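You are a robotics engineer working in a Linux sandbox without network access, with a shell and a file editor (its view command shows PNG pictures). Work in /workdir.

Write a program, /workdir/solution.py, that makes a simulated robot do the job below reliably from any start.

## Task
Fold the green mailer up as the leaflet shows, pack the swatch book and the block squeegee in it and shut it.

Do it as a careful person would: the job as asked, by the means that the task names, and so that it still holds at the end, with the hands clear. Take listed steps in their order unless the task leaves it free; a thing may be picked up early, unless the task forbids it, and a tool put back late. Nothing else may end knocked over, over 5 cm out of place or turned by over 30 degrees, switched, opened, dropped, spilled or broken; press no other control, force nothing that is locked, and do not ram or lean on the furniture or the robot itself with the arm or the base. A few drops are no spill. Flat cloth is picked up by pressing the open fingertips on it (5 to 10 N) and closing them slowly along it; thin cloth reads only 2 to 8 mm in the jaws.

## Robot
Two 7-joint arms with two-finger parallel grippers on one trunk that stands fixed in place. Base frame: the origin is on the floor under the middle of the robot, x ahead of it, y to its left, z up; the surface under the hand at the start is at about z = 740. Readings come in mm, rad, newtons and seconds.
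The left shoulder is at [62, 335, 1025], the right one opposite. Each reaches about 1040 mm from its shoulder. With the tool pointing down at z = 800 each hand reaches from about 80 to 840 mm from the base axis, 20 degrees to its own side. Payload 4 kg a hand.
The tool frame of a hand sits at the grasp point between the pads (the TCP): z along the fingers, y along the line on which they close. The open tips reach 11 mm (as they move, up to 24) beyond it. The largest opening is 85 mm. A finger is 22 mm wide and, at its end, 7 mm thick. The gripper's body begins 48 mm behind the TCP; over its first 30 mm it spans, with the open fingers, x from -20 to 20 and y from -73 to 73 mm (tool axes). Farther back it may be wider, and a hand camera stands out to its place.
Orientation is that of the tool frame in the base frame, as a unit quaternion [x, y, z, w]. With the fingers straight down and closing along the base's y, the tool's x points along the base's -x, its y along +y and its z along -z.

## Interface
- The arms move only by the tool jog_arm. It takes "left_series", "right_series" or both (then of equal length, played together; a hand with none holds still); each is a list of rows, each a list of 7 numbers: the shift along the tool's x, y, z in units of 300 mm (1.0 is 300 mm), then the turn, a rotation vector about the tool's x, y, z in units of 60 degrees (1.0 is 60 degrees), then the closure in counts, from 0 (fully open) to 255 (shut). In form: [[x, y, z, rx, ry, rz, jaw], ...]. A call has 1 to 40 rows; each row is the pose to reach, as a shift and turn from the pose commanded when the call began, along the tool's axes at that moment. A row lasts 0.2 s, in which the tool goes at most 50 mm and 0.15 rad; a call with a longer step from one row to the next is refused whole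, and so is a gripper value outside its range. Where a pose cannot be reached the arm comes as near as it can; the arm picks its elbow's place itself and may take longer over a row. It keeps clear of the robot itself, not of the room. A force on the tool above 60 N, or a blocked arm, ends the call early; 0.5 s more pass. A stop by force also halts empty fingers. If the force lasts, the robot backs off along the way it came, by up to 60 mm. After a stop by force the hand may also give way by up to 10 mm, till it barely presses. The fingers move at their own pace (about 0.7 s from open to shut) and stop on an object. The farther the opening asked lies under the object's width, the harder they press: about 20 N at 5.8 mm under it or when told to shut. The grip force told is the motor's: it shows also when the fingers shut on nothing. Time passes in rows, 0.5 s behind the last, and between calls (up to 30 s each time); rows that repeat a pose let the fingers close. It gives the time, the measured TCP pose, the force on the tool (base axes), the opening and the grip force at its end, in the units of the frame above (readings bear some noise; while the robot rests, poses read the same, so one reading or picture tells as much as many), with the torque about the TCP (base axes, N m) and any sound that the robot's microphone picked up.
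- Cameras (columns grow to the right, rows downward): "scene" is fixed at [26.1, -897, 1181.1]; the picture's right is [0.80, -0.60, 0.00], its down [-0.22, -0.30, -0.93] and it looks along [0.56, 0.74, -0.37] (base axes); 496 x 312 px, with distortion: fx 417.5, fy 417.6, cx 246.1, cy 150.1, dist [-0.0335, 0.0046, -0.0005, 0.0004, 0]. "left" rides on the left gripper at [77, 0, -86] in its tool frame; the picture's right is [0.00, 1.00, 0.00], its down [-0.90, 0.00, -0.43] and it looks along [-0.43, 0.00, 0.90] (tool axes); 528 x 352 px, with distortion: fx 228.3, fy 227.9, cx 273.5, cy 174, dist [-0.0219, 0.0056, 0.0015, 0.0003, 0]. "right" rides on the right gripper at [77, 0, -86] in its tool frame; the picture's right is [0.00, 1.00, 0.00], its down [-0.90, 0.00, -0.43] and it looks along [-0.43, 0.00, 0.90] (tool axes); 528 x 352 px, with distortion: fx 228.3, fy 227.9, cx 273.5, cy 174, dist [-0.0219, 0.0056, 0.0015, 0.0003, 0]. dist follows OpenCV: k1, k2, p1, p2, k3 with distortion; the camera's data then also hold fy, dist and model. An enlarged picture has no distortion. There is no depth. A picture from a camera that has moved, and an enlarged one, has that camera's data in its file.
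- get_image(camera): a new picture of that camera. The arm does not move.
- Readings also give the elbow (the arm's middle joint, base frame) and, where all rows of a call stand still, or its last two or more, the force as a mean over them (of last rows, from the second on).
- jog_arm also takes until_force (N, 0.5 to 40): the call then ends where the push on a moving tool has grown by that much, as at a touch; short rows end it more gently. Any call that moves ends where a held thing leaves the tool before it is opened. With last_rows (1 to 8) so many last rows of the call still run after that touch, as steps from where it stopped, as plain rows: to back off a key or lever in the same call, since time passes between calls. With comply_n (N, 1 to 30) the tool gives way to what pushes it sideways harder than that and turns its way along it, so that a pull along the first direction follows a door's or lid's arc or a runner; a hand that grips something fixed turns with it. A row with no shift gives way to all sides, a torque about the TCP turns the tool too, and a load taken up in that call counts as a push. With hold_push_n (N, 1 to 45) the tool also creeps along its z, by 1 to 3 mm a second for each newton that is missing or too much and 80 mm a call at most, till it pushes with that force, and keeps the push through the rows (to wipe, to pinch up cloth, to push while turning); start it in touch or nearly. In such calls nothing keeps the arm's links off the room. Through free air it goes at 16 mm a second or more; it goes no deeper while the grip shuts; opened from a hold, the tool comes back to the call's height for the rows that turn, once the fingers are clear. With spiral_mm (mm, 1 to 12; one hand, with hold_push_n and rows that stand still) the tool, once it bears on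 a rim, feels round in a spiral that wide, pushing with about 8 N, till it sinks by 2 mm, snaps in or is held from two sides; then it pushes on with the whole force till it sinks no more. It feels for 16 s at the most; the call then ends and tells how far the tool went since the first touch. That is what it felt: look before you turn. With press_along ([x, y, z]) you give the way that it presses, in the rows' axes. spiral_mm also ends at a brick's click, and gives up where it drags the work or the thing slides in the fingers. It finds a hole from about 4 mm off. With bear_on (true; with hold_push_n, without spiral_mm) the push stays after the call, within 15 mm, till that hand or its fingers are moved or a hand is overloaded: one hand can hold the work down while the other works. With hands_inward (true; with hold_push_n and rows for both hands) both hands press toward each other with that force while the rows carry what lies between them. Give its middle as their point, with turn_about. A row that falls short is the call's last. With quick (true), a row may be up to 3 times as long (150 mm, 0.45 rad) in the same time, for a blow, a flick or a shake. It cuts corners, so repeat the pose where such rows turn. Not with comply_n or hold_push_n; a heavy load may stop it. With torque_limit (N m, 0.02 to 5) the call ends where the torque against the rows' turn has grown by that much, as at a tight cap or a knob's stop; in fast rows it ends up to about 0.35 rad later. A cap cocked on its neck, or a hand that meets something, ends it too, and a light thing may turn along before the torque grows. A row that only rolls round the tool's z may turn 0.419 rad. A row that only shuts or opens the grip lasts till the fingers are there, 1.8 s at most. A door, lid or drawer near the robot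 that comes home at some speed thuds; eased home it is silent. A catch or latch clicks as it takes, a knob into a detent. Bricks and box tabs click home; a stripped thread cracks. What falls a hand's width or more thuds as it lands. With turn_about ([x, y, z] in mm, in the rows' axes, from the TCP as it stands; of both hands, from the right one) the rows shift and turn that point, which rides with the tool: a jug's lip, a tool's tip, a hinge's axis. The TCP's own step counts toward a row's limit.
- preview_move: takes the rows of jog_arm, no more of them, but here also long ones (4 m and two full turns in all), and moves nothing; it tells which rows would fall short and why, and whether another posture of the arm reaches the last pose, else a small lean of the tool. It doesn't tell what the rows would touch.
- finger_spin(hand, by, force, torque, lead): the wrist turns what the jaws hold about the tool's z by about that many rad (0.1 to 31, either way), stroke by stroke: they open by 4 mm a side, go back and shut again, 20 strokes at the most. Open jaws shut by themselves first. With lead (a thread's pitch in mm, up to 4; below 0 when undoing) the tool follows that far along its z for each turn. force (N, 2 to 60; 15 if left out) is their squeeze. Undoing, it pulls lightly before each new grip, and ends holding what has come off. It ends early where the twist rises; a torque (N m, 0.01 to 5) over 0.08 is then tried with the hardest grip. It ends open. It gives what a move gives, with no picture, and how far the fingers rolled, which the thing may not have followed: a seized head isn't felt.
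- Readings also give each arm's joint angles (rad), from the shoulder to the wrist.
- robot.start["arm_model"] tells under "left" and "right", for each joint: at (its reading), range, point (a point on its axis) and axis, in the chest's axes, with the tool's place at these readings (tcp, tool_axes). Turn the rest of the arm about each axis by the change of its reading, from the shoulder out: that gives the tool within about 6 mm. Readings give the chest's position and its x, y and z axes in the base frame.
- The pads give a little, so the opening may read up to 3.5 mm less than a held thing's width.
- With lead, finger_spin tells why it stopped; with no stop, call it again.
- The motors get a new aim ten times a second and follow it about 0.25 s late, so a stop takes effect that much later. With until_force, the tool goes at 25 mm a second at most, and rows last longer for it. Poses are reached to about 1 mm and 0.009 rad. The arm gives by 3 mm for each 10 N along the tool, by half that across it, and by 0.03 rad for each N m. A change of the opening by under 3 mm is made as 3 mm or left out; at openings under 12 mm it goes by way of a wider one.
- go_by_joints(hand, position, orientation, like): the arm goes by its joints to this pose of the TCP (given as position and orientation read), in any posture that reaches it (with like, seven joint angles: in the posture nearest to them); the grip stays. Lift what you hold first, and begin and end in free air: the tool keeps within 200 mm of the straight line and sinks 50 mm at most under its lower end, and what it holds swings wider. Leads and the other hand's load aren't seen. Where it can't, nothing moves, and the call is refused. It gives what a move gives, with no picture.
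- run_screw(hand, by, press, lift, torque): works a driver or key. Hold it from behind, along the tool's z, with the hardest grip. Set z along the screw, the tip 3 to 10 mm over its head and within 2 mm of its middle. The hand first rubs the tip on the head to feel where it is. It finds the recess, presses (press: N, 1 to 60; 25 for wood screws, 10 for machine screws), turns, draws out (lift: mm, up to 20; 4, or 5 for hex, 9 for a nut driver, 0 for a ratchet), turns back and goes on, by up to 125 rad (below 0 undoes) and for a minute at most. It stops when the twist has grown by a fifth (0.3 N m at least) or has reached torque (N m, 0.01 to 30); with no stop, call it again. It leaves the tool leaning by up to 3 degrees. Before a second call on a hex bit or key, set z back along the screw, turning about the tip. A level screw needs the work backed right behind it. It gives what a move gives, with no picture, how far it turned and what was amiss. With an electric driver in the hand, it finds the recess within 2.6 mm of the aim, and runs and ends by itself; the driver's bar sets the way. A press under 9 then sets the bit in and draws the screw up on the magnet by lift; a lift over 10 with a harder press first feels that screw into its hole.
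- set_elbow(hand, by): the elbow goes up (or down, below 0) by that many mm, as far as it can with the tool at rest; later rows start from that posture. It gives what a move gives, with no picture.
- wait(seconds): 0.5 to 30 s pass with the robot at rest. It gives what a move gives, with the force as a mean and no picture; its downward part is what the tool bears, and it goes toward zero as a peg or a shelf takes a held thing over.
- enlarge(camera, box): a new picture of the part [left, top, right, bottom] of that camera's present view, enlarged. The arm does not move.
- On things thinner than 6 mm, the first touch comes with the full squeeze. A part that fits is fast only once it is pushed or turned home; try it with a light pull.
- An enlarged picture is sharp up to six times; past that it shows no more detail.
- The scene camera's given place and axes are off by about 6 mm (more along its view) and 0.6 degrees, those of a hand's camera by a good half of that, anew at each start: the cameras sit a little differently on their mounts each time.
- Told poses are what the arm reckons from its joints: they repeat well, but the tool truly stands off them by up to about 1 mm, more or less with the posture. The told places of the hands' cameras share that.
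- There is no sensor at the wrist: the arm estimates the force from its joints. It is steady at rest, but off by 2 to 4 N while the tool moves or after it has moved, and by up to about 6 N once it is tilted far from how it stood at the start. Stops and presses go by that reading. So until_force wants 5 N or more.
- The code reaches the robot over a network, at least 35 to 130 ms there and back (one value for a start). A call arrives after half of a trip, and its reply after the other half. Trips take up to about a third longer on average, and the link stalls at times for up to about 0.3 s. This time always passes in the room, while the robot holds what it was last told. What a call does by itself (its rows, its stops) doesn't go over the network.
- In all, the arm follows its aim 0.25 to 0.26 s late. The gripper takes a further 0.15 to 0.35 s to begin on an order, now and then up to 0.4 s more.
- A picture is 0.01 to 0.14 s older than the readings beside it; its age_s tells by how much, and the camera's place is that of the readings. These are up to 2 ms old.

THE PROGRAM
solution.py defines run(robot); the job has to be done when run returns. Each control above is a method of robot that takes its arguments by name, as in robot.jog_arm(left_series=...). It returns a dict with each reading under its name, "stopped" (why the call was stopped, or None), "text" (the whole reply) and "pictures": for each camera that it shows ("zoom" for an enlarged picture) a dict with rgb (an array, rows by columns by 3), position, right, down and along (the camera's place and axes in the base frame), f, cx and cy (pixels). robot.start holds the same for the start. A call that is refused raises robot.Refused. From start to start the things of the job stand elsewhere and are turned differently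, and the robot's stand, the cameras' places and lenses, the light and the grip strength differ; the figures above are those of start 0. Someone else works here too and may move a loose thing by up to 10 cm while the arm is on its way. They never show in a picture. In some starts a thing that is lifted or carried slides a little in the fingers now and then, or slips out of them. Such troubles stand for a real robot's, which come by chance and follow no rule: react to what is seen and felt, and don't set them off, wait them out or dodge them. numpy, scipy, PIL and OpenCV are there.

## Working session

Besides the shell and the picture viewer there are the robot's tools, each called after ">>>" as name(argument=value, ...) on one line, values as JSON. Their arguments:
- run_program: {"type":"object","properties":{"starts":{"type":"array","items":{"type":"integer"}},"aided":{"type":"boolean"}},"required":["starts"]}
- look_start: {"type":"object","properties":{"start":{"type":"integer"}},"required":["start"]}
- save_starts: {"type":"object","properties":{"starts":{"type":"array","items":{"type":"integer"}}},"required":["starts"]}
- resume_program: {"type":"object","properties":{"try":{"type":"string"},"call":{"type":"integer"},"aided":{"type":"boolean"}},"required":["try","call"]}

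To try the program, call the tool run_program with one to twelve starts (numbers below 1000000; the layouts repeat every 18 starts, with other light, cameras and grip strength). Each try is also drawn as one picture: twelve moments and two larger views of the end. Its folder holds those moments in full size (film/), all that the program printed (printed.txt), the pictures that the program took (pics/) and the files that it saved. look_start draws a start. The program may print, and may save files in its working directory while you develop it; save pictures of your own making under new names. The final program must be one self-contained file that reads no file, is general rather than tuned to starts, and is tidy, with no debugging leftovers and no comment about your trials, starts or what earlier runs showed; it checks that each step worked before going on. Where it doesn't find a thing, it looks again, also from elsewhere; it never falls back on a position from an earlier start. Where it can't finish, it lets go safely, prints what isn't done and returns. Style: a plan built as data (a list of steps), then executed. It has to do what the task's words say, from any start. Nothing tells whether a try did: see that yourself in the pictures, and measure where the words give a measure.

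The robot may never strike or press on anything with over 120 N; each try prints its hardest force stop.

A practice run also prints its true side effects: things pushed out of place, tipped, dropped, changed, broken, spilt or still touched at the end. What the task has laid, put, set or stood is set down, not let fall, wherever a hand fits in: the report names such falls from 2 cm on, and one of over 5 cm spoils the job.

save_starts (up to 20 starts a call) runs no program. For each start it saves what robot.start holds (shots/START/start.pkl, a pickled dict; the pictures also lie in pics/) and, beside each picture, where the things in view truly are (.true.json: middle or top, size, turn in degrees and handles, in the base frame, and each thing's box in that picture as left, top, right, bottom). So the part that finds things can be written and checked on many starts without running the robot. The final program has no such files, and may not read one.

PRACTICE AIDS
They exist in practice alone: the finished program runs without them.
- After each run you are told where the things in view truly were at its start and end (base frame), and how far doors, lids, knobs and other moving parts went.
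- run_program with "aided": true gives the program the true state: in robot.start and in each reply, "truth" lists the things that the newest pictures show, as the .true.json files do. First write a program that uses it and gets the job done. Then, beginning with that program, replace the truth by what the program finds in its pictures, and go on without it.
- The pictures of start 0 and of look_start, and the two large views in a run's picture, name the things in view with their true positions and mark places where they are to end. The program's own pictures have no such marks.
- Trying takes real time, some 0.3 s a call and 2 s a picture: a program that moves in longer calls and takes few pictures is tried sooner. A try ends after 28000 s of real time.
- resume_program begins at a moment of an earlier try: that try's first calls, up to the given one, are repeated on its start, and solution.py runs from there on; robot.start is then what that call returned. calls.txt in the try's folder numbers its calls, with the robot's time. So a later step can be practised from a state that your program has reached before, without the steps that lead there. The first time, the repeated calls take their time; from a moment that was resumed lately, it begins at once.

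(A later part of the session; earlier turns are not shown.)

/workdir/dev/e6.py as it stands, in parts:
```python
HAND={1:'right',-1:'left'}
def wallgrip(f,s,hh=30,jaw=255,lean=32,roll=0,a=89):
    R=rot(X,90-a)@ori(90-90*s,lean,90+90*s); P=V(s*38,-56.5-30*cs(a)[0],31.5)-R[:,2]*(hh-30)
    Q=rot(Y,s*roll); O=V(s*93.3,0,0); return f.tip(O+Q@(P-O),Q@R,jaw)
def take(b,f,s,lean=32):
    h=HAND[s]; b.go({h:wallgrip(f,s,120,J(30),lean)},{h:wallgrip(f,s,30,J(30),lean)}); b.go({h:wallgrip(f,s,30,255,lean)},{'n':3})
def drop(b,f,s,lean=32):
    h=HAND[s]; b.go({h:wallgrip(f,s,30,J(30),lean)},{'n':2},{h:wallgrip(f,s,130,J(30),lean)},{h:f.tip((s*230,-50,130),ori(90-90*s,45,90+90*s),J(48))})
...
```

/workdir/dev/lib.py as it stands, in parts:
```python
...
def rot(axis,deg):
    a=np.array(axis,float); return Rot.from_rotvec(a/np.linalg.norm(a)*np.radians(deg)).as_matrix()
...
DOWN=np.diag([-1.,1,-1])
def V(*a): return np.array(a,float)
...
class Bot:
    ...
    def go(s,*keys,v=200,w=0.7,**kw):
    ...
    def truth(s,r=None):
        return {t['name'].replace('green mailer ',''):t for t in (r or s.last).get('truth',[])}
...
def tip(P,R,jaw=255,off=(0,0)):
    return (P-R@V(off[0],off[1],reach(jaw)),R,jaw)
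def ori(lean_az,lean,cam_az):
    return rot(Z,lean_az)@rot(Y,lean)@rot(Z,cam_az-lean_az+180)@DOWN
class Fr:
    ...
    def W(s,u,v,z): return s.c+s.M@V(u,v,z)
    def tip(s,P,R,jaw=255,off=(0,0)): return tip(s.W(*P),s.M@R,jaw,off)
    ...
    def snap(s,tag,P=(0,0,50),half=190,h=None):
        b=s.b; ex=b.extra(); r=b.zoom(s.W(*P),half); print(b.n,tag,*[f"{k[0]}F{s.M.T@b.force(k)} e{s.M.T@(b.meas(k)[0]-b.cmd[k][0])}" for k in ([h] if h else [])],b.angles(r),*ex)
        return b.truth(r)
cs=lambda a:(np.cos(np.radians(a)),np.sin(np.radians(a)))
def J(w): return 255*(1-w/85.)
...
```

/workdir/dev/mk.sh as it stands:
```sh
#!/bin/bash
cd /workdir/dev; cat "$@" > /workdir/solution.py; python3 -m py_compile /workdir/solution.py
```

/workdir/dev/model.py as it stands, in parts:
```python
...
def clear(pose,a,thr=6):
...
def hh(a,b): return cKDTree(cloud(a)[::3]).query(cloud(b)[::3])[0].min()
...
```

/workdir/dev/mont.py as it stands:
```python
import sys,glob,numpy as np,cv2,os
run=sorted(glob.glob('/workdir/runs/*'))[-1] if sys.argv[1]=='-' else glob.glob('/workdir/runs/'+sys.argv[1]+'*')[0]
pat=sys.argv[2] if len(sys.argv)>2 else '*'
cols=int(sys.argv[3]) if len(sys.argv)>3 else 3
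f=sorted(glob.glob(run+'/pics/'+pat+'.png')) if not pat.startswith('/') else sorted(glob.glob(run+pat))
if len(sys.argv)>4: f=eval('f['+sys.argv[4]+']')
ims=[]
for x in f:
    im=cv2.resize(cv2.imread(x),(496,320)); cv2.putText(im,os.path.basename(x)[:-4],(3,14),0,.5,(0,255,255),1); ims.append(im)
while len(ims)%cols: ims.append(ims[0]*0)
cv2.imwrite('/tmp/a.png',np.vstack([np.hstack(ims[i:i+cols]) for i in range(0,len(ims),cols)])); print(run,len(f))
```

>>> resume_program(try="021_start17", call=59, aided=true)

```text
start 17: the program ran to its end; ended at 165 s after 38 calls; force stops 0; side effects: mailer front is still touched; picture: runs/022_start17/film.png
truly, at the start (base frame, mm): green mailer middle [489.0, -51.0, 741.0], turned 4.0 degrees; swatch book middle [388.0, 311.0, 749.0], turned -108.0 degrees; green mailer inside top [488.0, -47.0, 743.0], turned 4.0 degrees; block squeegee middle [587.0, -277.0, 748.0], turned -56.0 degrees; green mailer front wall middle [495.0, -137.0, 741.0], turned to 0.0 degrees (shut 90.0, open 0.0); green mailer right front ear middle [609.0, -128.0, 741.0], turned to -0.0 degrees (shut 90.0, open 0.0); green mailer left front ear middle [380.0, -144.0, 741.0], turned to -0.0 degrees (shut 90.0, open 0.0); green mailer tuck flap middle [470.0, 203.0, 741.0], turned to -0.0 degrees (shut 90.0, open 0.0); green mailer lid middle [476.0, 121.0, 741.0], turned to -0.0 degrees (shut 90.0, open 0.0); green mailer left lid wing middle [372.0, 115.0, 741.0], turned to 0.0 degrees (shut 90.0, open 0.0); green mailer right outer wall middle [612.0, -42.0, 741.0], turned to -0.0 degrees (shut 90.0, open 0.0); green mailer left outer wall middle [365.0, -60.0, 741.0], turned to -0.0 degrees (shut 90.0, open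 0.0); green mailer back wall middle [482.0, 36.0, 741.0], turned to -0.0 degrees (shut 90.0, open 0.0); green mailer left back ear middle [368.0, 27.0, 741.0], turned to 0.0 degrees (shut 90.0, open 0.0); green mailer right lid wing middle [580.0, 130.0, 741.0], turned to 0.0 degrees (shut 90.0, open 0.0); green mailer right wall top middle [646.0, -39.0, 741.0], turned to 0.0 degrees (shut 90.0, open 0.0)
truly, at the end (base frame, mm): green mailer middle [481.0, -15.0, 742.0], turned -90.0 degrees; swatch book middle [436.0, 271.0, 749.0], turned -109.0 degrees; green mailer inside top [485.0, -15.0, 743.0], turned -90.0 degrees; block squeegee middle [560.0, -500.0, 748.0], turned 0.0 degrees; green mailer left front ear middle [449.0, 75.0, 771.0], turned to 90.5 degrees (shut 90.0, open 0.0); green mailer front wall middle [424.0, -15.0, 772.0], turned to 89.0 degrees (shut 90.0, open 0.0); green mailer right wall top middle [481.0, -105.0, 804.0], turned to 70.3 degrees (shut 90.0, open 0.0); green mailer right lid wing middle [553.0, -119.0, 857.0], turned to 0.1 degrees (shut 90.0, open 0.0); green mailer right inner wall middle [481.0, -101.0, 775.0], turned to 108.6 degrees (shut 90.0, open 0.0); green mailer right outer wall middle [481.0, -108.0, 772.0], turned to 89.9 degrees (shut 90.0, open 0.0); green mailer right back ear middle [516.0, -105.0, 774.0], turned to 89.5 degrees (shut 90.0, open 0.0); green mailer right front ear middle [449.0, -105.0, 771.0], turned to 89.5 degrees (shut 90.0, open 0.0); green mailer left back ear middle [516.0, 75.0, 774.0], turned to 90.9 degrees (shut 90.0, open 0.0); green mailer left outer wall middle [481.0, 109.0, 742.0], turned to 0.4 degrees (shut 90.0, open 0.0); green mailer lid middle [553.0, -15.0, 856.0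], turned to -0.5 degrees (shut 90.0, open 0.0); green mailer back wall middle [541.0, -15.0, 772.0], turned to 82.7 degrees (shut 90.0, open 0.0)
truly, parts that move: green mailer front wall turns from 90 (shut) to 0 (open) degrees: 0 at the start, 0 to 89.2 on the way, 89 at the end; green mailer right front ear turns from 90 (shut) to 0 (open) degrees: -0 at the start, -30.6 to 165.8 on the way, 89.5 at the end; green mailer left front ear turns from 90 (shut) to 0 (open) degrees: -0 at the start, -30.6 to 170.8 on the way, 90.5 at the end; green mailer tuck flap turns from 90 (shut) to 0 (open) degrees: -0 at the start, -0 to 3.3 on the way, 3.3 at the end; green mailer lid turns from 90 (shut) to 0 (open) degrees: -0 at the start, -0.6 to 0.3 on the way, -0.5 at the end; green mailer left lid wing turns from 90 (shut) to 0 (open) degrees: 0 at the start, 0 to 0.2 on the way, 0.2 at the end; green mailer right outer wall turns from 90 (shut) to 0 (open) degrees: -0 at the start, -0 to 90.5 on the way, 89.9 at the end; green mailer left outer wall turns from 90 (shut) to 0 (open) degrees: -0 at the start, -0 to 5.8 on the way, 0.4 at the end
6 taken bw=82 fw=89 lbe=91 lfe=91 rfe=-31  box [481.0, -15.0, 742.0] -90.0 tilt 0
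11 ear done 8.4 bw=78 fw=89 lbe=91 lfe=91 rbe=-14 rfe=88  box [481.0, -15.0, 742.0] -90.0 tilt 0
15 ear done 8.9 bw=84 fw=89 lbe=91 lfe=91 rbe=89 rfe=88  box [481.0, -15.0, 742.0] -90.0 tilt 0
18 rolled lF[-2.4  0.6  0.9] e[-0.1 -0.1 -0.2] bw=82 fw=89 lbe=91 lfe=90 low=6 rfe=88  box [481.0, -14.0, 751.0] -90.0 tilt 6
20 under rF[ 3.8 -3.2 -2. ] e[ 0.2  0.2 -0.2] bw=82 fw=89 lbe=91 lfe=90 low=1 rbe=89 rfe=88 riw=8 row=39 rwt=9  box [481.0, -15.0, 742.0] -90.0 tilt 0
22 (136, 50, 55, 42) rF[ 2.3 -2.5 -1.3] e[-0.   0.1 -0.9] bw=81 fw=89 lbe=91 lfe=90 low=1 rbe=89 rfe=88 riw=4 row=76 rwt=5  box [481.0, -15.0, 742.0] -90.0 tilt 0
24 (96, 45, 55, 42) rF[ 6.8 -3.2  1.8] e[1.4 0.6 0.1] bw=81 fw=89 lbe=91 lfe=90 rbe=91 rfe=91 riw=12 row=90 rwt=33  box [481.0, -12.0, 742.0] -90.0 tilt 0
26 (96, 43, 25, 42) rF[ 3.4 -0.7  3.8] e[-0.4  0.5  1.2] bw=82 fw=89 lbe=91 lfe=90 rbe=91 rfe=92 riw=31 row=90 rwt=66  box [481.0, -13.0, 742.0] -90.0 tilt 0
28 (95.5, 36, 0, 42) rF[-0.3 -0.8  0.9] e[-0.3  0.   0.4] bw=83 fw=89 lbe=91 lfe=90 rbe=90 rfe=90 riw=59 row=90 rwt=73  box [481.0, -15.0, 742.0] -90.0 tilt 0
30 (95.5, 28, 0, 30) rF[-0.8 -0.5  1.4] e[ 0.5  0.4 -0. ] bw=83 fw=89 lbe=91 lfe=90 rbe=89 rfe=89 riw=76 row=88 rwt=77  box [481.0, -15.0, 742.0] -90.0 tilt 0
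32 (95.5, 24, 0, 20) rF[-0.3 -2.2  1.2] e[ 0.2 -0.3 -0.7] bw=83 fw=89 lbe=91 lfe=90 rbe=89 rfe=89 riw=86 row=89 rwt=82  box [480.0, -15.0, 742.0] -90.0 tilt 0
34 (95, 24, 0, 10) rF[-3.2 -0.2  2. ] e[-0.7  0.1  0. ] bw=83 fw=89 lbe=91 lfe=90 rbe=90 rfe=90 riw=110 row=90 rwt=70  box [481.0, -16.0, 742.0] -90.0 tilt 0
36 squeezed rF[-3.5 -1.2  0.5] e[-0.6  0.1  0.3] bw=83 fw=89 lbe=91 lfe=90 rbe=90 rfe=90 riw=110 row=90 rwt=70  box [480.0, -16.0, 742.0] -90.0 tilt 0
9.2
38 free rF[ 0.7 -1.4  0. ] e[ 0.6 -0.  -0.8] bw=83 fw=89 lbe=91 lfe=90 rbe=90 rfe=90 riw=109 row=90 rwt=70  box [481.0, -15.0, 742.0] -90.0 tilt 0
```

```bash
cd /workdir/dev; python3 mont.py - '*zoom' 3 '-9:'; ls ../runs/022_start17; grep -il click -r ../runs/*/ 2>/dev/null | head
```

```text
/workdir/runs/022_start17 9
calls.txt
film
film.png
pics
printed.txt
solution.py
```

View /tmp/a.png

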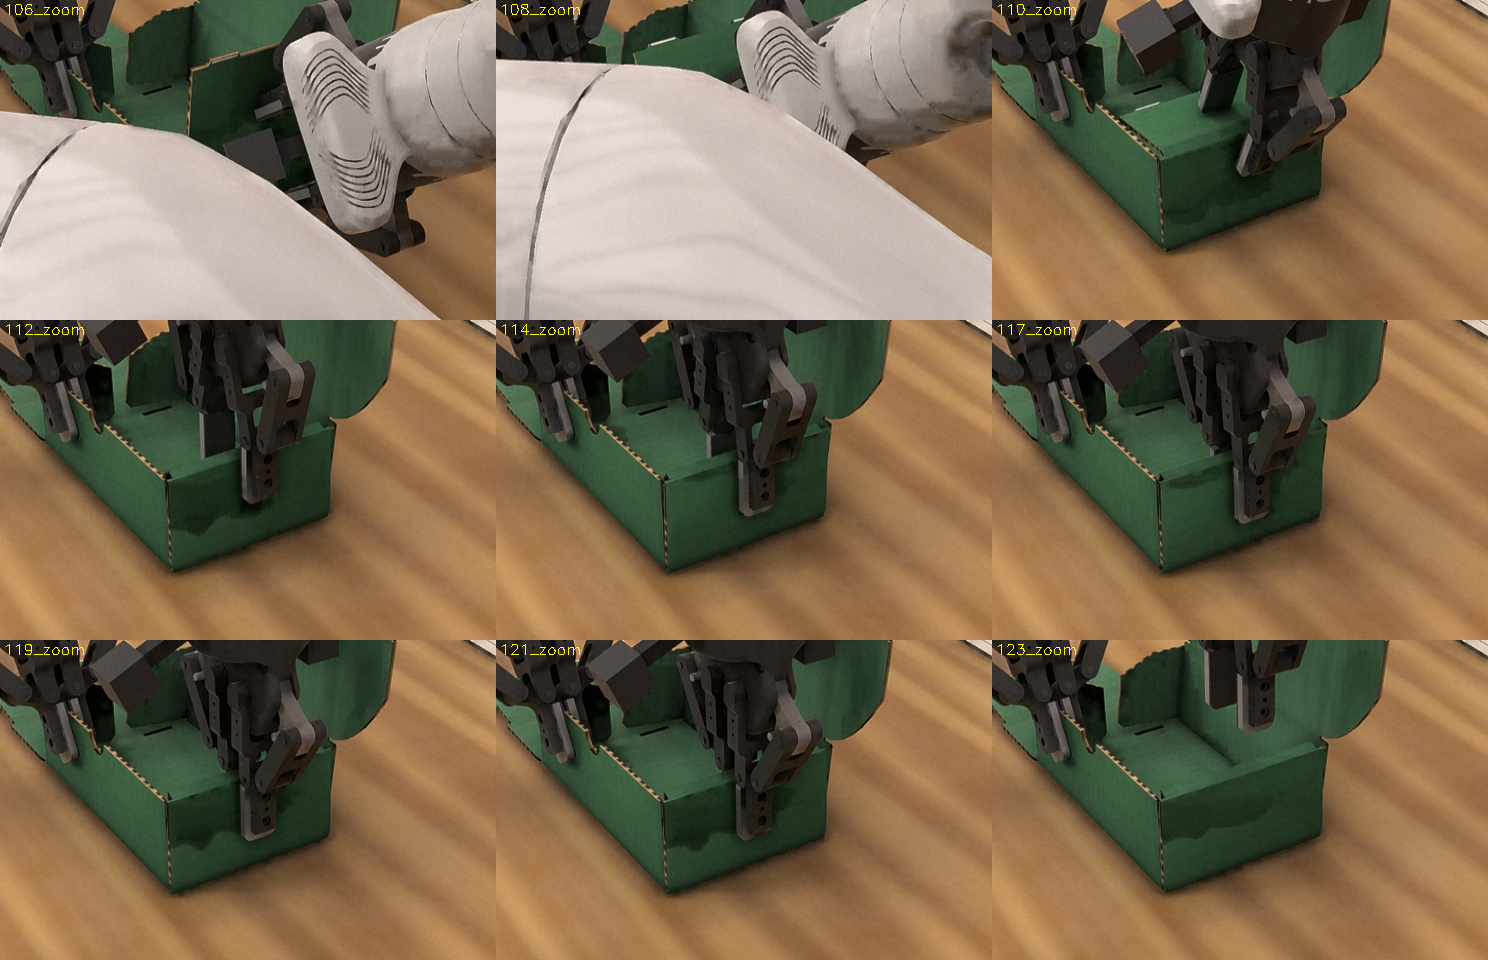

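```bash
cd /workdir/dev
sed -n 85,100p ../runs/022_start17/calls.txt
cat > r.py <<'E'
def run(robot):
    b=Bot(robot); f=Fr(b,(481,-17),-90); b.cmd['left'][2]=255; b.cmd['right'][2]=J(20)
    s=1; az=0; h='right'; C=(90,0,40)
    def T(r,z,lean,jaw=255,off=0): return f.tip((s*(r+off*cs(lean)[0]),0,z-off*cs(lean)[1]),ori(az,lean,-90),jaw)
    def Bt(r,z,lean,W): return T(r,z,lean,J(W),-W/2)
    for x in [(96,24,-2,16.5),(97,24,-4,13),(98,24,-5,13),(99,24,-6,13),(100,24,-8,13)]:
        b.go({h:Bt(*x)},{'n':3},v=100); print(b.last['right_gripper_width'],[k for k in b.last if not k.startswith(('left','right','chest'))],b.last.get('sound')); f.snap(str(x),C,150,h=h)
    b.go({h:T(86,24,0,J(30))},{'n':3},{h:T(86,100,0,J(30))}); f.snap('free',C,150,h=h)
    b.go({h:T(87,80,0)},{'n':3},{h:T(87,60,0)},{'n':3},v=50); f.snap('press',C,150,h=h)
    b.go({h:T(87,100,0)}); f.snap('free',C,150,h=h)
E
./mk.sh lib.py e4.py e6.py r.py
```

```text
85 155.0 s enlarge
86 156.8 s jog_arm
87 156.8 s enlarge
88 158.7 s jog_arm
89 158.8 s enlarge
90 160.1 s jog_arm
91 160.2 s enlarge
92 161.5 s jog_arm
93 161.6 s enlarge
94 163.4 s jog_arm
95 163.4 s enlarge
96 165.2 s jog_arm
97 165.2 s enlarge
```

>>> resume_program(try="022_start17", call=91, aided=true)

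```text
start 17: the program ran to its end; ended at 173 s after 17 calls; force stops 0; side effects: mailer front is still touched; picture: runs/023_start17/film.png
truly, at the start (base frame, mm): green mailer middle [489.0, -51.0, 741.0], turned 4.0 degrees; swatch book middle [388.0, 311.0, 749.0], turned -108.0 degrees; green mailer inside top [488.0, -47.0, 743.0], turned 4.0 degrees; block squeegee middle [587.0, -277.0, 748.0], turned -56.0 degrees; green mailer front wall middle [495.0, -137.0, 741.0], turned to 0.0 degrees (shut 90.0, open 0.0); green mailer right front ear middle [609.0, -128.0, 741.0], turned to -0.0 degrees (shut 90.0, open 0.0); green mailer left front ear middle [380.0, -144.0, 741.0], turned to -0.0 degrees (shut 90.0, open 0.0); green mailer tuck flap middle [470.0, 203.0, 741.0], turned to -0.0 degrees (shut 90.0, open 0.0); green mailer lid middle [476.0, 121.0, 741.0], turned to -0.0 degrees (shut 90.0, open 0.0); green mailer left lid wing middle [372.0, 115.0, 741.0], turned to 0.0 degrees (shut 90.0, open 0.0); green mailer right outer wall middle [612.0, -42.0, 741.0], turned to -0.0 degrees (shut 90.0, open 0.0); green mailer left outer wall middle [365.0, -60.0, 741.0], turned to -0.0 degrees (shut 90.0, open 0.0); green mailer back wall middle [482.0, 36.0, 741.0], turned to -0.0 degrees (shut 90.0, open 0.0); green mailer left back ear middle [368.0, 27.0, 741.0], turned to 0.0 degrees (shut 90.0, open 0.0); green mailer right lid wing middle [580.0, 130.0, 741.0], turned to 0.0 degrees (shut 90.0, open 0.0); green mailer right wall top middle [646.0, -39.0, 741.0], turned to 0.0 degrees (shut 90.0, open 0.0)
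truly, at the end (base frame, mm): green mailer middle [481.0, -15.0, 742.0], turned -90.0 degrees; swatch book middle [436.0, 271.0, 749.0], turned -109.0 degrees; green mailer inside top [485.0, -15.0, 743.0], turned -90.0 degrees; block squeegee middle [560.0, -500.0, 748.0], turned 0.0 degrees; green mailer left front ear middle [449.0, 75.0, 772.0], turned to 90.5 degrees (shut 90.0, open 0.0); green mailer front wall middle [424.0, -15.0, 772.0], turned to 88.9 degrees (shut 90.0, open 0.0); green mailer right wall top middle [481.0, -105.0, 804.0], turned to 76.7 degrees (shut 90.0, open 0.0); green mailer right lid wing middle [552.0, -119.0, 857.0], turned to 0.1 degrees (shut 90.0, open 0.0); green mailer right inner wall middle [481.0, -101.0, 774.0], turned to 102.4 degrees (shut 90.0, open 0.0); green mailer right outer wall middle [481.0, -108.0, 772.0], turned to 89.7 degrees (shut 90.0, open 0.0); green mailer right back ear middle [516.0, -105.0, 774.0], turned to 89.5 degrees (shut 90.0, open 0.0); green mailer right front ear middle [449.0, -105.0, 772.0], turned to 89.5 degrees (shut 90.0, open 0.0); green mailer left back ear middle [516.0, 75.0, 774.0], turned to 90.9 degrees (shut 90.0, open 0.0); green mailer left outer wall middle [481.0, 109.0, 742.0], turned to 0.4 degrees (shut 90.0, open 0.0); green mailer lid middle [552.0, -15.0, 857.0], turned to -0.5 degrees (shut 90.0, open 0.0); green mailer back wall middle [541.0, -15.0, 772.0], turned to 83.1 degrees (shut 90.0, open 0.0)
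truly, parts that move: green mailer front wall turns from 90 (shut) to 0 (open) degrees: 0 at the start, 0 to 89.2 on the way, 88.9 at the end; green mailer right front ear turns from 90 (shut) to 0 (open) degrees: -0 at the start, -30.6 to 165.8 on the way, 89.5 at the end; green mailer left front ear turns from 90 (shut) to 0 (open) degrees: -0 at the start, -0 to 90.6 on the way, 90.5 at the end; green mailer tuck flap turns from 90 (shut) to 0 (open) degrees: -0 at the start, -0 to -0 on the way, -0 at the end; green mailer lid turns from 90 (shut) to 0 (open) degrees: -0 at the start, -0.6 to -0 on the way, -0.5 at the end; green mailer left lid wing turns from 90 (shut) to 0 (open) degrees: 0 at the start, 0 to 0.2 on the way, 0.2 at the end; green mailer right outer wall turns from 90 (shut) to 0 (open) degrees: -0 at the start, -0 to 90.5 on the way, 89.7 at the end; green mailer left outer wall turns from 90 (shut) to 0 (open) degrees: -0 at the start, -0 to 5.8 on the way, 0.4 at the end
18.1 ['stopped', 'text', 'clock', 'truth', 'pictures'] None
3 (96, 24, -2, 16.5) rF[-1.9 -2.1  0.7] e[-0.9  0.3  0.8] bw=83 fw=89 lbe=91 lfe=90 rbe=89 rfe=89 riw=91 row=89 rwt=78  box [481.0, -16.0, 742.0] -90.0 tilt 0
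11.1 ['stopped', 'text', 'clock', 'truth', 'pictures'] None
5 (97, 24, -4, 13) rF[-1.7 -0.5  2.1] e[-0.5  0.3  0.7] bw=83 fw=89 lbe=91 lfe=90 rbe=90 rfe=90 riw=109 row=90 rwt=71  box [481.0, -15.0, 742.0] -90.0 tilt 0
11.9 ['stopped', 'text', 'clock', 'truth', 'pictures'] None
7 (98, 24, -5, 13) rF[-2.3 -1.7  1.8] e[-1.1  0.6  0.8] bw=83 fw=89 lbe=91 lfe=90 rbe=90 rfe=90 riw=109 row=90 rwt=71  box [481.0, -15.0, 742.0] -90.0 tilt 0
12.4 ['stopped', 'text', 'clock', 'truth', 'pictures'] None
9 (99, 24, -6, 13) rF[-2.5 -1.8  2.1] e[-1.5 -0.2  0.8] bw=83 fw=89 lbe=91 lfe=90 rbe=90 rfe=90 riw=108 row=90 rwt=72  box [481.0, -16.0, 742.0] -90.0 tilt 0
13.2 ['stopped', 'text', 'clock', 'truth', 'pictures'] None
11 (100, 24, -8, 13) rF[-2.1 -1.5  0.6] e[-2.   0.3  1.3] bw=83 fw=89 lbe=91 lfe=90 rbe=90 rfe=90 riw=108 row=90 rwt=72  box [481.0, -16.0, 742.0] -90.0 tilt 0
13 free rF[ 0.3 -1.2 -1.2] e[0.3 0.6 1.4] bw=83 fw=89 lbe=91 lfe=90 rbe=90 rfe=90 riw=107 row=90 rwt=72  box [481.0, -15.0, 742.0] -90.0 tilt 0
15 press rF[ 0.8 -2.6  8.8] e[-0.4  1.   4.6] bw=83 fw=89 lbe=91 lfe=90 rbe=90 rfe=90 riw=102 row=90 rwt=77  box [481.0, -15.0, 742.0] -90.0 tilt 0
17 free rF[ 1.3 -0.8 -0.4] e[0.1 0.5 0.5] bw=83 fw=89 lbe=91 lfe=90 rbe=90 rfe=90 riw=102 row=90 rwt=77  box [481.0, -15.0, 742.0] -90.0 tilt 0
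```

```bash
cd /workdir/dev; cat > r.py <<'E'
def run(robot):
    b=Bot(robot); f=Fr(b,(481,-17),-90); b.cmd['left'][2]=255; b.cmd['right'][2]=J(20)
    s=1; az=0; h='right'; C=(90,0,40)
    def T(r,z,lean,jaw=255,off=0): return f.tip((s*(r+off*cs(lean)[0]),0,z-off*cs(lean)[1]),ori(az,lean,-90),jaw)
    def Bt(r,z,lean,W): return T(r,z,lean,J(W),-W/2)
    def txt(): print([l for l in b.last['text'].split('\n') if not re.match(r'(left|right)_\w+( angles)?: [-\[\d]|chest',l)])
    def look():
        b.go({h:f.tip((-20,0,120),ori(0,0,-90))}); r=b.r.get_image(camera='left'); b.r.get_image(camera='right')
        c=r['pictures']['left']; d=f.W(85,20,10)-c['position']; z=d@c['along']; u=c['cx']+c['f']*(d@c['right'])/z; v=c['cy']+c['f']*(d@c['down'])/z; print(u,v)
        b.r.enlarge(camera='left',box=[int(u-90),int(max(0,v-60)),int(u+90),int(max(0,v-60))+120])
    for x in [(96,24,-2,16.5),(97,24,-4,13)]:
        b.go({h:Bt(*x)},{'n':3},v=100); txt()
    b.go({h:T(86,24,0,J(30))},{'n':3},{h:T(86,100,0,J(30))}); f.snap('free',C,150,h=h)
    def pic():
        r=b.r.get_image(camera='left'); c=r['pictures']['left']; d=f.W(85,10,10)-c['position']; z=d@c['along']; u=c['cx']+c['f']*(d@c['right'])/z; v=c['cy']+c['f']*(d@c['down'])/z; print(u,v)
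        v=max(v,60); b.r.enlarge(camera='left',box=[int(u-90),int(v-60),int(u+90),int(v+60)])
    pic()
    b.go({h:T(86,80,0)},{'n':3})
    for z in (60,57,54):
        b.go({h:T(86,z,0)},{'n':3},v=50); txt(); f.snap('press',C,150,h=h)
    b.go({h:T(87,130,0)}); f.snap('free',C,150,h=h); pic()
E
./mk.sh lib.py e4.py e6.py r.py
```

```text
(no output)
```

>>> resume_program(try="022_start17", call=91, aided=true)

```text
start 17: the program ran to its end; ended at 173 s after 19 calls; force stops 0; side effects: mailer front is still touched; picture: runs/024_start17/film.png
truly, at the start (base frame, mm): green mailer middle [489.0, -51.0, 741.0], turned 4.0 degrees; swatch book middle [388.0, 311.0, 749.0], turned -108.0 degrees; green mailer inside top [488.0, -47.0, 743.0], turned 4.0 degrees; block squeegee middle [587.0, -277.0, 748.0], turned -56.0 degrees; green mailer front wall middle [495.0, -137.0, 741.0], turned to 0.0 degrees (shut 90.0, open 0.0); green mailer right front ear middle [609.0, -128.0, 741.0], turned to -0.0 degrees (shut 90.0, open 0.0); green mailer left front ear middle [380.0, -144.0, 741.0], turned to -0.0 degrees (shut 90.0, open 0.0); green mailer tuck flap middle [470.0, 203.0, 741.0], turned to -0.0 degrees (shut 90.0, open 0.0); green mailer lid middle [476.0, 121.0, 741.0], turned to -0.0 degrees (shut 90.0, open 0.0); green mailer left lid wing middle [372.0, 115.0, 741.0], turned to 0.0 degrees (shut 90.0, open 0.0); green mailer right outer wall middle [612.0, -42.0, 741.0], turned to -0.0 degrees (shut 90.0, open 0.0); green mailer left outer wall middle [365.0, -60.0, 741.0], turned to -0.0 degrees (shut 90.0, open 0.0); green mailer back wall middle [482.0, 36.0, 741.0], turned to -0.0 degrees (shut 90.0, open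 0.0); green mailer left back ear middle [368.0, 27.0, 741.0], turned to 0.0 degrees (shut 90.0, open 0.0); green mailer right lid wing middle [580.0, 130.0, 741.0], turned to 0.0 degrees (shut 90.0, open 0.0); green mailer right wall top middle [646.0, -39.0, 741.0], turned to 0.0 degrees (shut 90.0, open 0.0)
truly, at the end (base frame, mm): green mailer middle [481.0, -15.0, 742.0], turned -90.0 degrees; swatch book middle [436.0, 271.0, 749.0], turned -109.0 degrees; green mailer inside top [485.0, -15.0, 743.0], turned -90.0 degrees; block squeegee middle [560.0, -500.0, 748.0], turned 0.0 degrees; green mailer left front ear middle [449.0, 74.0, 771.0], turned to 90.5 degrees (shut 90.0, open 0.0); green mailer front wall middle [424.0, -15.0, 772.0], turned to 89.1 degrees (shut 90.0, open 0.0); green mailer right lid wing middle [542.0, -120.0, 858.0], turned to 0.1 degrees (shut 90.0, open 0.0); green mailer right wall top middle [481.0, -106.0, 803.0], turned to 80.7 degrees (shut 90.0, open 0.0); green mailer left back ear middle [513.0, 74.0, 772.0], turned to 90.9 degrees (shut 90.0, open 0.0); green mailer left outer wall middle [481.0, 109.0, 742.0], turned to 0.4 degrees (shut 90.0, open 0.0); green mailer lid middle [542.0, -15.0, 857.0], turned to -0.5 degrees (shut 90.0, open 0.0); green mailer tuck flap middle [545.0, -15.0, 939.0], turned to 3.1 degrees (shut 90.0, open 0.0); green mailer right inner wall middle [481.0, -102.0, 774.0], turned to 98.6 degrees (shut 90.0, open 0.0); green mailer right outer wall middle [481.0, -109.0, 772.0], turned to 89.6 degrees (shut 90.0, open 0.0); green mailer back wall middle [538.0, -15.0, 772.0], turned to 87.6 degrees (shut 90.0, open 0.0); green mailer right back ear middle [513.0, -106.0, 772.0], turned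 to 89.5 degrees (shut 90.0, open 0.0)
truly, parts that move: green mailer front wall turns from 90 (shut) to 0 (open) degrees: 0 at the start, 0 to 89.1 on the way, 89.1 at the end; green mailer right front ear turns from 90 (shut) to 0 (open) degrees: -0 at the start, -0 to 90.1 on the way, 90.1 at the end; green mailer left front ear turns from 90 (shut) to 0 (open) degrees: -0 at the start, -0 to 90.5 on the way, 90.5 at the end; green mailer tuck flap turns from 90 (shut) to 0 (open) degrees: -0 at the start, -0 to 3.1 on the way, 3.1 at the end; green mailer lid turns from 90 (shut) to 0 (open) degrees: -0 at the start, -0.5 to -0 on the way, -0.5 at the end; green mailer left lid wing turns from 90 (shut) to 0 (open) degrees: 0 at the start, 0 to 0 on the way, 0 at the end; green mailer right outer wall turns from 90 (shut) to 0 (open) degrees: -0 at the start, -0 to 90.4 on the way, 89.6 at the end; green mailer left outer wall turns from 90 (shut) to 0 (open) degrees: -0 at the start, -0 to 0.4 on the way, 0.4 at the end
['clock: 161.5', 'left_mean force: [0.38, -1.93, 0.41]', 'right_mean force: [-1.97, 1.92, 0.42]', "right joints allow a turn about the tool's z of: [6.283, -1.396]"]
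  stopped: stopped in row 4 (right hand): the held thing left the tool; the comma
['clock: 163.6', "right joints allow a turn about the tool's z of: [6.283, -1.396]"]
6 free rF[ 0.7 -0.7 -0.1] e[ 0.2 -0.3  0.9] bw=83 fw=89 lbe=91 lfe=90 rbe=90 rfe=90 riw=108 row=90 rwt=72  box [481.0, -15.0, 742.0] -90.0 tilt 0
182.46757835879416 42.17848941435696
['clock: 168.5', 'left_mean force: [0.86, 1.41, -0.36]', 'right_mean force: [-3.22, -2.63, 7.41]', "right joints allow a turn about the tool's z of: [6.283, -1.396]"]
9 press rF[ 2.5 -3.1  7.2] e[-0.3  0.4  4.5] bw=83 fw=89 lbe=91 lfe=90 rbe=90 rfe=90 riw=103 row=90 rwt=76  box [481.0, -15.0, 742.0] -90.0 tilt 0
['clock: 169.9', 'left_mean force: [1.06, 1.79, -0.88]', 'right_mean force: [-4.73, -3.42, 13.08]', "right joints allow a turn about the tool's z of: [6.283, -1.396]", 'heard: click, click']
11 press rF[ 3.2 -4.9 13.2] e[-1.   0.1  6.9] bw=87 fw=89 lbe=91 lfe=90 rbe=90 rfe=90 riw=100 row=90 rwt=80  box [481.0, -15.0, 742.0] -90.0 tilt 0 heard: click, click
['clock: 171.4', 'left_mean force: [1.22, 1.87, -1.04]', 'right_mean force: [-4.89, -3.28, 17.21]', "right joints allow a turn about the tool's z of: [6.283, -1.396]"]
13 press rF[ 3.3 -4.9 17.1] e[-1.1  0.1  9.7] bw=87 fw=89 lbe=91 lfe=90 rbe=90 rfe=90 riw=99 row=90 rwt=81  box [481.0, -15.0, 742.0] -90.0 tilt 0
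15 free rF[ 0.8 -0.5 -0.2] e[0.2 0.1 0.8] bw=88 fw=89 lbe=91 lfe=90 rbe=90 riw=99 row=90 rwt=81 tf=3  box [481.0, -15.0, 742.0] -90.0 tilt 0
182.13609297567672 42.00390143389643
```

```bash
cd /workdir/dev
cat > e7.py <<'E'
def side(b,f,s):
    az=90-90*s; h=HAND[s]; o=HAND[-s]
    def T(r,z,lean,jaw=255,off=0): return f.tip((s*(r+off*cs(lean)[0]),0,z-off*cs(lean)[1]),ori(az,lean,-90),jaw)
    def Bt(r,z,lean,W): return T(r,z,lean,J(W),-W/2)
    C=(s*90,0,40)
    b.go({h:T(250,100,45)},{h:T(240,8,48),o:wallgrip(f,-s,roll=6)},{'n':1})
    b.go({h:T(205,8,48)},{h:T(200,20,48),o:wallgrip(f,-s)},{h:T(185,45,50)},{h:T(165,66,55)},{'n':1}); f.snap('under',C,150,h=h)
    ks=[(175,38,55,42),(160,40,55,42),(136,50,55,42),(115,52,55,42),(104,50,55,42),(96,45,55,42),(96,44,40,42),(96,43,25,42),(95.5,40,10,42),(95.5,36,0,42)]
    b.go(*[k for x in ks for k in ({h:Bt(*x)},{'n':1})],v=100); f.snap('rolled',C,150,h=h)
    ks=[(95.5,32,0,36),(95.5,28,0,30),(95.5,25,0,25),(95.5,24,0,20),(96,24,-2,16.5),(97,24,-4,13),(98,24,-5,13)]
    b.go(*[k for x in ks for k in ({h:Bt(*x)},{'n':1})],{'n':2},v=100); f.snap('squeezed',C,150,h=h)
    b.go({h:T(88,24,0,J(26))},{'n':3},{h:T(88,78,0,J(26))}); b.go({h:T(86,72,0)},{'n':3},{h:T(86,52,0),'v':40},{'n':3}); f.snap('pressed',C,150,h=h)
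    b.go({h:T(86,110,0)})
HINGE=V(0,58,62.7)
def lidax(a): c,n=cs(a); return V(0,c,n),V(0,-n,c)
def lidgrip(f,s,a,u=66,jaw=255):
    eh,en=lidax(a); return f.tip(HINGE+s*u*X+eh*62,rot(X,a-90)@ori(90-90*s,75,90+90*s),jaw)
def overfold(b,f,h,O,eo,en,R):
    P=lambda o,n,W=48: f.tip(O+eo*o+en*(n-W/2),R,J(W))
    b.go({h:P(75,-48)},{h:P(32,-48)},*[{h:P(*k),'v':100} for k in ((32,-10),(31,8),(24,18))]); f.snap('half',(0,50,120),170)
    b.go(*[{h:P(*k),'v':100} for k in ((14,25),(3,27),(-10,26),(-22,24))]); f.snap('round',(0,50,120),170)
    b.go({h:P(-22,4.5,9)},{'n':5}); w=b.last[h+'_gripper_width']
    b.go({h:P(-22,14,15)},{'n':1},{h:P(-20,23,24)},{'n':1},{h:P(-5,24,24)},{h:P(20,24,24),'v':60},{h:P(75,24,24)}); f.snap(f'folded {w}',(0,50,120),170)
def wing(b,f,s,a):
    eh,en=lidax(a); overfold(b,f,HAND[s],HINGE+s*82*X+eh*62,s*X,en,rot(X,a-90)@ori(90-90*s,75,90+90*s))
def flap(b,f,s,a):
    eh,en=lidax(a); overfold(b,f,HAND[s],HINGE+s*20*X+eh*109.5,eh,en,rot(X,a-90)@ori(90-90*s,0,90+90*s))
def takelid(b,f,s,a):
    h=HAND[s]; b.go({h:lidgrip(f,s,a,170,J(50))},{h:lidgrip(f,s,a,66,J(50))}); b.go({h:lidgrip(f,s,a)},{'n':3})
def swing(b,f,s,a0,a1): b.go(*[{HAND[s]:lidgrip(f,s,a)} for a in np.linspace(a0,a1,12)],{'n':2})
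def droplid(b,f,s,a):
    h=HAND[s]; b.go({h:lidgrip(f,s,a,66,J(40))},{'n':2},{h:lidgrip(f,s,a,170,J(40))})
def pack(b,f,s,name,w,z):
    h=HAND[s]; b.go({h:(V(480,-350*s,950),rot(Z,-45*s)@DOWN,0)}); t=b.truth(b.r.get_image(camera=h))[name]; b.n+=1
    c=V(*t['centre']); yw=t['yaw']%180-(180 if s>0 else 0); R=rot(Z,yw)@DOWN; R2=rot(Z,-90*s)@DOWN; j=J(w)
    P=lambda c,z,R,jaw:(tip(V(c[0],c[1],740+z),R,j)[0],R,jaw); to=f.W(0,1,0)
    b.go({h:P(c,90,R,0)},{h:P(c,6,R,0)}); b.go({h:P(c,6,R,255)},{'n':3}); w=b.last[h+'_gripper_width']; print('item',w)
    b.go({h:P(c,120,R,255)},{h:P(to,120,R2,255)},{h:P(to,z+6.5,R2,255),'v':80},{'n':1}); f.snap('in',h=h)
    b.go({h:P(to,z+6.5,R2,J(w+7))},{'n':3},{h:P(to,140,R2,J(w+7))},{h:f.tip((s*230,-50,160),ori(90-90*s,30,90+90*s),J(48))}); f.snap('packed')
E
cat > t2.py <<'E'
from model import *
for n in ('lib','e4','e6','e7'): exec(open(n+'.py').read())
class B: pass
f=Fr(B(),(0,0),0); f.c[2]=0
a=dict(fw=89,bw=88,lfe=90,lbe=90,rfe=90,rbe=90,row=90,rwt=82,riw=98,low=90,lwt=82,liw=98,l=-33)
for w,z in ((42,9),(48,9),(48,11),(50,26),(57,26)): print(w,z,clear(f.tip((0,1,z),ori(0,0,180),J(w)),a,9))
for l in (0,-35,-70): print(l,clear(lidgrip(f,-1,88+l,66,J(50)),{**a,'l':l},9),hh(lidgrip(f,-1,88+l),wallgrip(f,1)))
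eh,en=lidax(85)
for o,n,W in ((32,-48,48),(-22,24,48)):
    print(hh(lidgrip(f,-1,85),f.tip(HINGE+20*X+eh*(109.5+o)+en*(n-W/2),rot(X,-5)@ori(0,0,180),J(W))))
    print(clear(f.tip(HINGE+(82+o)*X+eh*62+en*(n-W/2),rot(X,-5)@ori(0,75,180),J(W)),{**a,'l':-3,'tf':92,'rlw':0 if o>0 else 150},9))
E
python3 t2.py; tail -3 ../runs/024_start17/calls.txt
```

```text
42 9 {'f+:table': 9.0, 'f+:base': 6.0, 'f-:table': 9.0, 'f-:base': 6.0, 'link:fw': 3.6, 'link:bw': 2.6, 'link:l': 2.7}
48 9 {'f+:base': 6.1, 'f-:base': 6.1, 'link:fw': 1.0, 'link:bw': 0.0, 'link:l': 0.1}
48 11 {'f+:base': 8.1, 'f-:base': 8.1, 'link:fw': 1.1, 'link:bw': 0.1, 'link:l': 0.6}
50 26 {'link:bw': 8.8, 'link:l': 5.2}
57 26 {'link:bw': 8.1, 'link:l': 2.4}
0 {'body:llw': 0.3} 138.11562948657271
-35 {'body:llw': 0.3} 163.70341109344614
-70 {'body:llw': 0.3} 177.68213660617224
107.0366390908588
{}
75.91562822206652
{'f-:rlw': 7.7}
108 172.4 s enlarge
109 172.5 s get_image
110 172.6 s enlarge
```

```bash
cd /workdir/dev; sed -i 's/a,66,J/a,69,J/g; s/u=66/u=69/; s/J(w+7)/J(w+6.5)/g' e7.py
cat > r.py <<'E'
def run(robot):
    b=Bot(robot); f=Fr(b,(481,-16),-90); b.cmd['left'][2]=255; b.cmd['right'][2]=255
    b.go({'right':f.tip((230,-50,150),ori(0,45,180),J(30))})
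    drop(b,f,-1); take(b,f,1); side(b,f,-1)
    b.go({'left':f.tip((-200,30,150),ori(180,45,0),J(50))})
    takelid(b,f,-1,88); swing(b,f,-1,88,18); f.snap('back',h='left'); swing(b,f,-1,18,55); droplid(b,f,-1,55); drop(b,f,1); f.snap('open')
    pack(b,f,-1,'swatch book',42,3); pack(b,f,1,'block squeegee',50,20)
E
./mk.sh lib.py e4.py e6.py e7.py r.py
```

```text
(no output)
```

>>> resume_program(try="024_start17", call=110, aided=true)

```text
start 17: the program ran to its end; ended at 257 s after 41 calls; force stops 0; side effects: none; picture: runs/025_start17/film.png
truly, at the start (base frame, mm): green mailer middle [489.0, -51.0, 741.0], turned 4.0 degrees; swatch book middle [388.0, 311.0, 749.0], turned -108.0 degrees; green mailer inside top [488.0, -47.0, 743.0], turned 4.0 degrees; block squeegee middle [587.0, -277.0, 748.0], turned -56.0 degrees; green mailer front wall middle [495.0, -137.0, 741.0], turned to 0.0 degrees (shut 90.0, open 0.0); green mailer right front ear middle [609.0, -128.0, 741.0], turned to -0.0 degrees (shut 90.0, open 0.0); green mailer left front ear middle [380.0, -144.0, 741.0], turned to -0.0 degrees (shut 90.0, open 0.0); green mailer tuck flap middle [470.0, 203.0, 741.0], turned to -0.0 degrees (shut 90.0, open 0.0); green mailer lid middle [476.0, 121.0, 741.0], turned to -0.0 degrees (shut 90.0, open 0.0); green mailer left lid wing middle [372.0, 115.0, 741.0], turned to 0.0 degrees (shut 90.0, open 0.0); green mailer right outer wall middle [612.0, -42.0, 741.0], turned to -0.0 degrees (shut 90.0, open 0.0); green mailer left outer wall middle [365.0, -60.0, 741.0], turned to -0.0 degrees (shut 90.0, open 0.0); green mailer back wall middle [482.0, 36.0, 741.0], turned to -0.0 degrees (shut 90.0, open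 0.0); green mailer left back ear middle [368.0, 27.0, 741.0], turned to 0.0 degrees (shut 90.0, open 0.0); green mailer right lid wing middle [580.0, 130.0, 741.0], turned to 0.0 degrees (shut 90.0, open 0.0); green mailer right wall top middle [646.0, -39.0, 741.0], turned to 0.0 degrees (shut 90.0, open 0.0)
truly, at the end (base frame, mm): green mailer middle [482.0, -16.0, 741.0], turned -90.0 degrees; swatch book middle [483.0, -16.0, 752.0], turned -90.0 degrees; green mailer inside top [486.0, -16.0, 743.0], turned -90.0 degrees; block squeegee middle [483.0, -16.0, 769.0], turned 90.0 degrees; green mailer left wall top middle [483.0, 115.0, 792.0], turned to 54.7 degrees (shut 90.0, open 0.0); green mailer left inner wall middle [482.0, 85.0, 804.0], turned to 57.5 degrees (shut 90.0, open 0.0); green mailer right wall top middle [482.0, -106.0, 803.0], turned to 80.5 degrees (shut 90.0, open 0.0); green mailer left outer wall middle [483.0, 97.0, 765.0], turned to 51.0 degrees (shut 90.0, open 0.0); green mailer right lid wing middle [572.0, -121.0, 848.0], turned to 0.1 degrees (shut 90.0, open 0.0); green mailer left lid wing middle [573.0, 88.0, 848.0], turned to 0.1 degrees (shut 90.0, open 0.0); green mailer left front ear middle [450.0, 75.0, 771.0], turned to 88.8 degrees (shut 90.0, open 0.0); green mailer right front ear middle [449.0, -106.0, 771.0], turned to 89.5 degrees (shut 90.0, open 0.0); green mailer right outer wall middle [482.0, -109.0, 772.0], turned to 89.6 degrees (shut 90.0, open 0.0); green mailer right inner wall middle [482.0, -102.0, 774.0], turned to 98.7 degrees (shut 90.0, open 0.0); green mailer left back ear middle [515.0, 75.0, 771.0], turned to 88.7 degrees (shut 90.0, open 0.0); green mailer front wall middle [425.0, -15.0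, 772.0], turned to 88.3 degrees (shut 90.0, open 0.0)
truly, parts that move: green mailer front wall turns from 90 (shut) to 0 (open) degrees: 0 at the start, 0 to 89.3 on the way, 88.3 at the end; green mailer right front ear turns from 90 (shut) to 0 (open) degrees: -0 at the start, -0 to 90.1 on the way, 89.5 at the end; green mailer left front ear turns from 90 (shut) to 0 (open) degrees: -0 at the start, -0 to 93.3 on the way, 88.8 at the end; green mailer tuck flap turns from 90 (shut) to 0 (open) degrees: -0 at the start, -0 to 3.1 on the way, 3 at the end; green mailer lid turns from 90 (shut) to 0 (open) degrees: -0 at the start, -68.6 to 0.1 on the way, -33.9 at the end; green mailer left lid wing turns from 90 (shut) to 0 (open) degrees: 0 at the start, -0.3 to 0.1 on the way, 0.1 at the end; green mailer right outer wall turns from 90 (shut) to 0 (open) degrees: -0 at the start, -0 to 90.4 on the way, 89.6 at the end; green mailer left outer wall turns from 90 (shut) to 0 (open) degrees: -0 at the start, -0 to 90.5 on the way, 51 at the end
8 under lF[-3.2  1.8  2.3] e[-0.6  0.5  0.1] bw=88 fw=89 lbe=91 lfe=90 liw=7 low=41 lwt=8 rfe=90 riw=99 row=90 rwt=81  box [482.0, -17.0, 742.0] -90.0 tilt 0
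10 rolled lF[0.6 0.5 0.6] e[ 0.9 -0.1  1.7] bw=88 fw=89 lbe=90 lfe=90 liw=25 low=90 lwt=100 rfe=90 riw=99 row=90 rwt=81  box [482.0, -16.0, 742.0] -90.0 tilt 0
12 squeezed lF[ 3.7 -1.5  6.4] e[2.5 0.1 4.4] bw=88 fw=89 lbe=93 lfe=93 liw=95 low=90 lwt=74 rfe=90 riw=99 row=90 rwt=81  box [482.0, -15.0, 741.0] -90.0 tilt 0
15 pressed lF[-2.9 -5.1 21.6] e[ 1.  -0.1 11.7] bw=88 fw=89 lbe=90 lfe=90 liw=100 low=89 lwt=73 rfe=90 riw=99 row=90 rwt=81  box [482.0, -16.0, 741.0] -90.0 tilt 0
21 back lF[-5.3  4.7  4.4] e[-0.5  1.1  0.8] bw=87 fw=89 lbe=89 liw=58 lwt=55 l=-69 rfe=90 riw=99 row=90 rwt=81 tf=3  box [481.0, -16.0, 742.0] -90.0 tilt 0
25 open lbe=89 lfe=89 liw=58 low=51 lwt=55 l=-34 rfe=90 riw=99 row=90 rwt=81  box [482.0, -16.0, 741.0] -90.0 tilt 0
item 42.1
31 in lF[ 0.2 -0.1 -1.5] e[-0.5  0.1 -0.3] bw=89 fw=89 lbe=89 lfe=89 liw=58 low=51 lwt=55 l=-34 rfe=90 riw=99 row=90 rwt=81  box [482.0, -16.0, 741.0] -90.0 tilt 0
33 packed fw=88 lbe=89 lfe=89 liw=58 low=51 lwt=55 rfe=90 riw=99 row=90 rwt=80  box [482.0, -16.0, 741.0] -90.0 tilt 0
item 50.0
39 in rF[-0.2 -0.3 -2. ] e[-0.6 -0.1 -0.3] bw=89 fw=88 lbe=89 lfe=89 liw=58 low=51 lwt=55 l=-34 rfe=90 riw=99 row=90 rwt=80  box [482.0, -16.0, 741.0] -90.0 tilt 0
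41 packed fw=88 lbe=89 lfe=89 liw=58 low=51 lwt=55 l=-34 rfe=90 riw=99 row=90 rwt=80  box [482.0, -16.0, 741.0] -90.0 tilt 0
```

```bash
cd /workdir/dev; sed -n 116,123p ../runs/025_start17/calls.txt
cat > r.py <<'E'
def run(robot):
    b=Bot(robot); f=Fr(b,(481,-16),-90); b.cmd['left'][2]=J(42); b.cmd['right'][2]=255
    s=-1; az=90-90*s; h=HAND[s]; C=(s*90,0,40)
    def T(r,z,lean,jaw=255,off=0): return f.tip((s*(r+off*cs(lean)[0]),0,z-off*cs(lean)[1]),ori(az,lean,-90),jaw)
    def Bt(r,z,lean,W): return T(r,z,lean,J(W),-W/2)
    ks=[(95.5,30,0,36),(95.5,22,0,30),(95.5,15,0,25)]
    b.go(*[k for x in ks for k in ({h:Bt(*x)},{'n':1})],{'n':2},v=100); f.snap('25',C,150,h=h)
    b.go({h:Bt(95.5,15,0,19)},{'n':3}); f.snap('19',C,150,h=h)
    b.go({h:T(90.5,17,0)},{'n':2},{h:T(90,20,0)},{'n':2}); f.snap('shut',C,150,h=h); print(b.last[h+'_gripper_width'])
    b.go({h:T(88,20,0,J(24))},{'n':3},{h:T(88,78,0,J(24))}); f.snap('open',C,150,h=h); b.go({h:T(86,72,0)},{'n':3},{h:T(86,52,0),'v':40},{'n':3}); f.snap('pressed',C,150,h=h)
    b.go({h:T(86,110,0)})
    b.go({'left':f.tip((-200,30,150),ori(180,45,0),J(50))})
    takelid(b,f,-1,88); swing(b,f,-1,88,15); swing(b,f,-1,15,53); droplid(b,f,-1,53); drop(b,f,1); f.snap('open')
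    pack(b,f,-1,'swatch book',42,3); pack(b,f,1,'block squeegee',50,20)
    b.go({'left':f.tip((-200,60,150),ori(180,60,0),J(50))})
    takelid(b,f,-1,53); swing(b,f,-1,53,85); f.snap('lid up',h='left')
    b.go({'right':f.tip((150,60,260),ori(0,0,180),J(48))}); flap(b,f,1,85)
    b.go({'right':f.tip((220,90,200),ori(0,45,180),J(48))}); wing(b,f,1,85)
E
./mk.sh lib.py e4.py e6.py e7.py r.py
```

```text
116 187.7 s jog_arm
117 187.7 s get_image
118 187.8 s enlarge
119 193.5 s jog_arm
120 193.6 s enlarge
121 197.9 s jog_arm
122 198.0 s enlarge
123 199.9 s jog_arm
```

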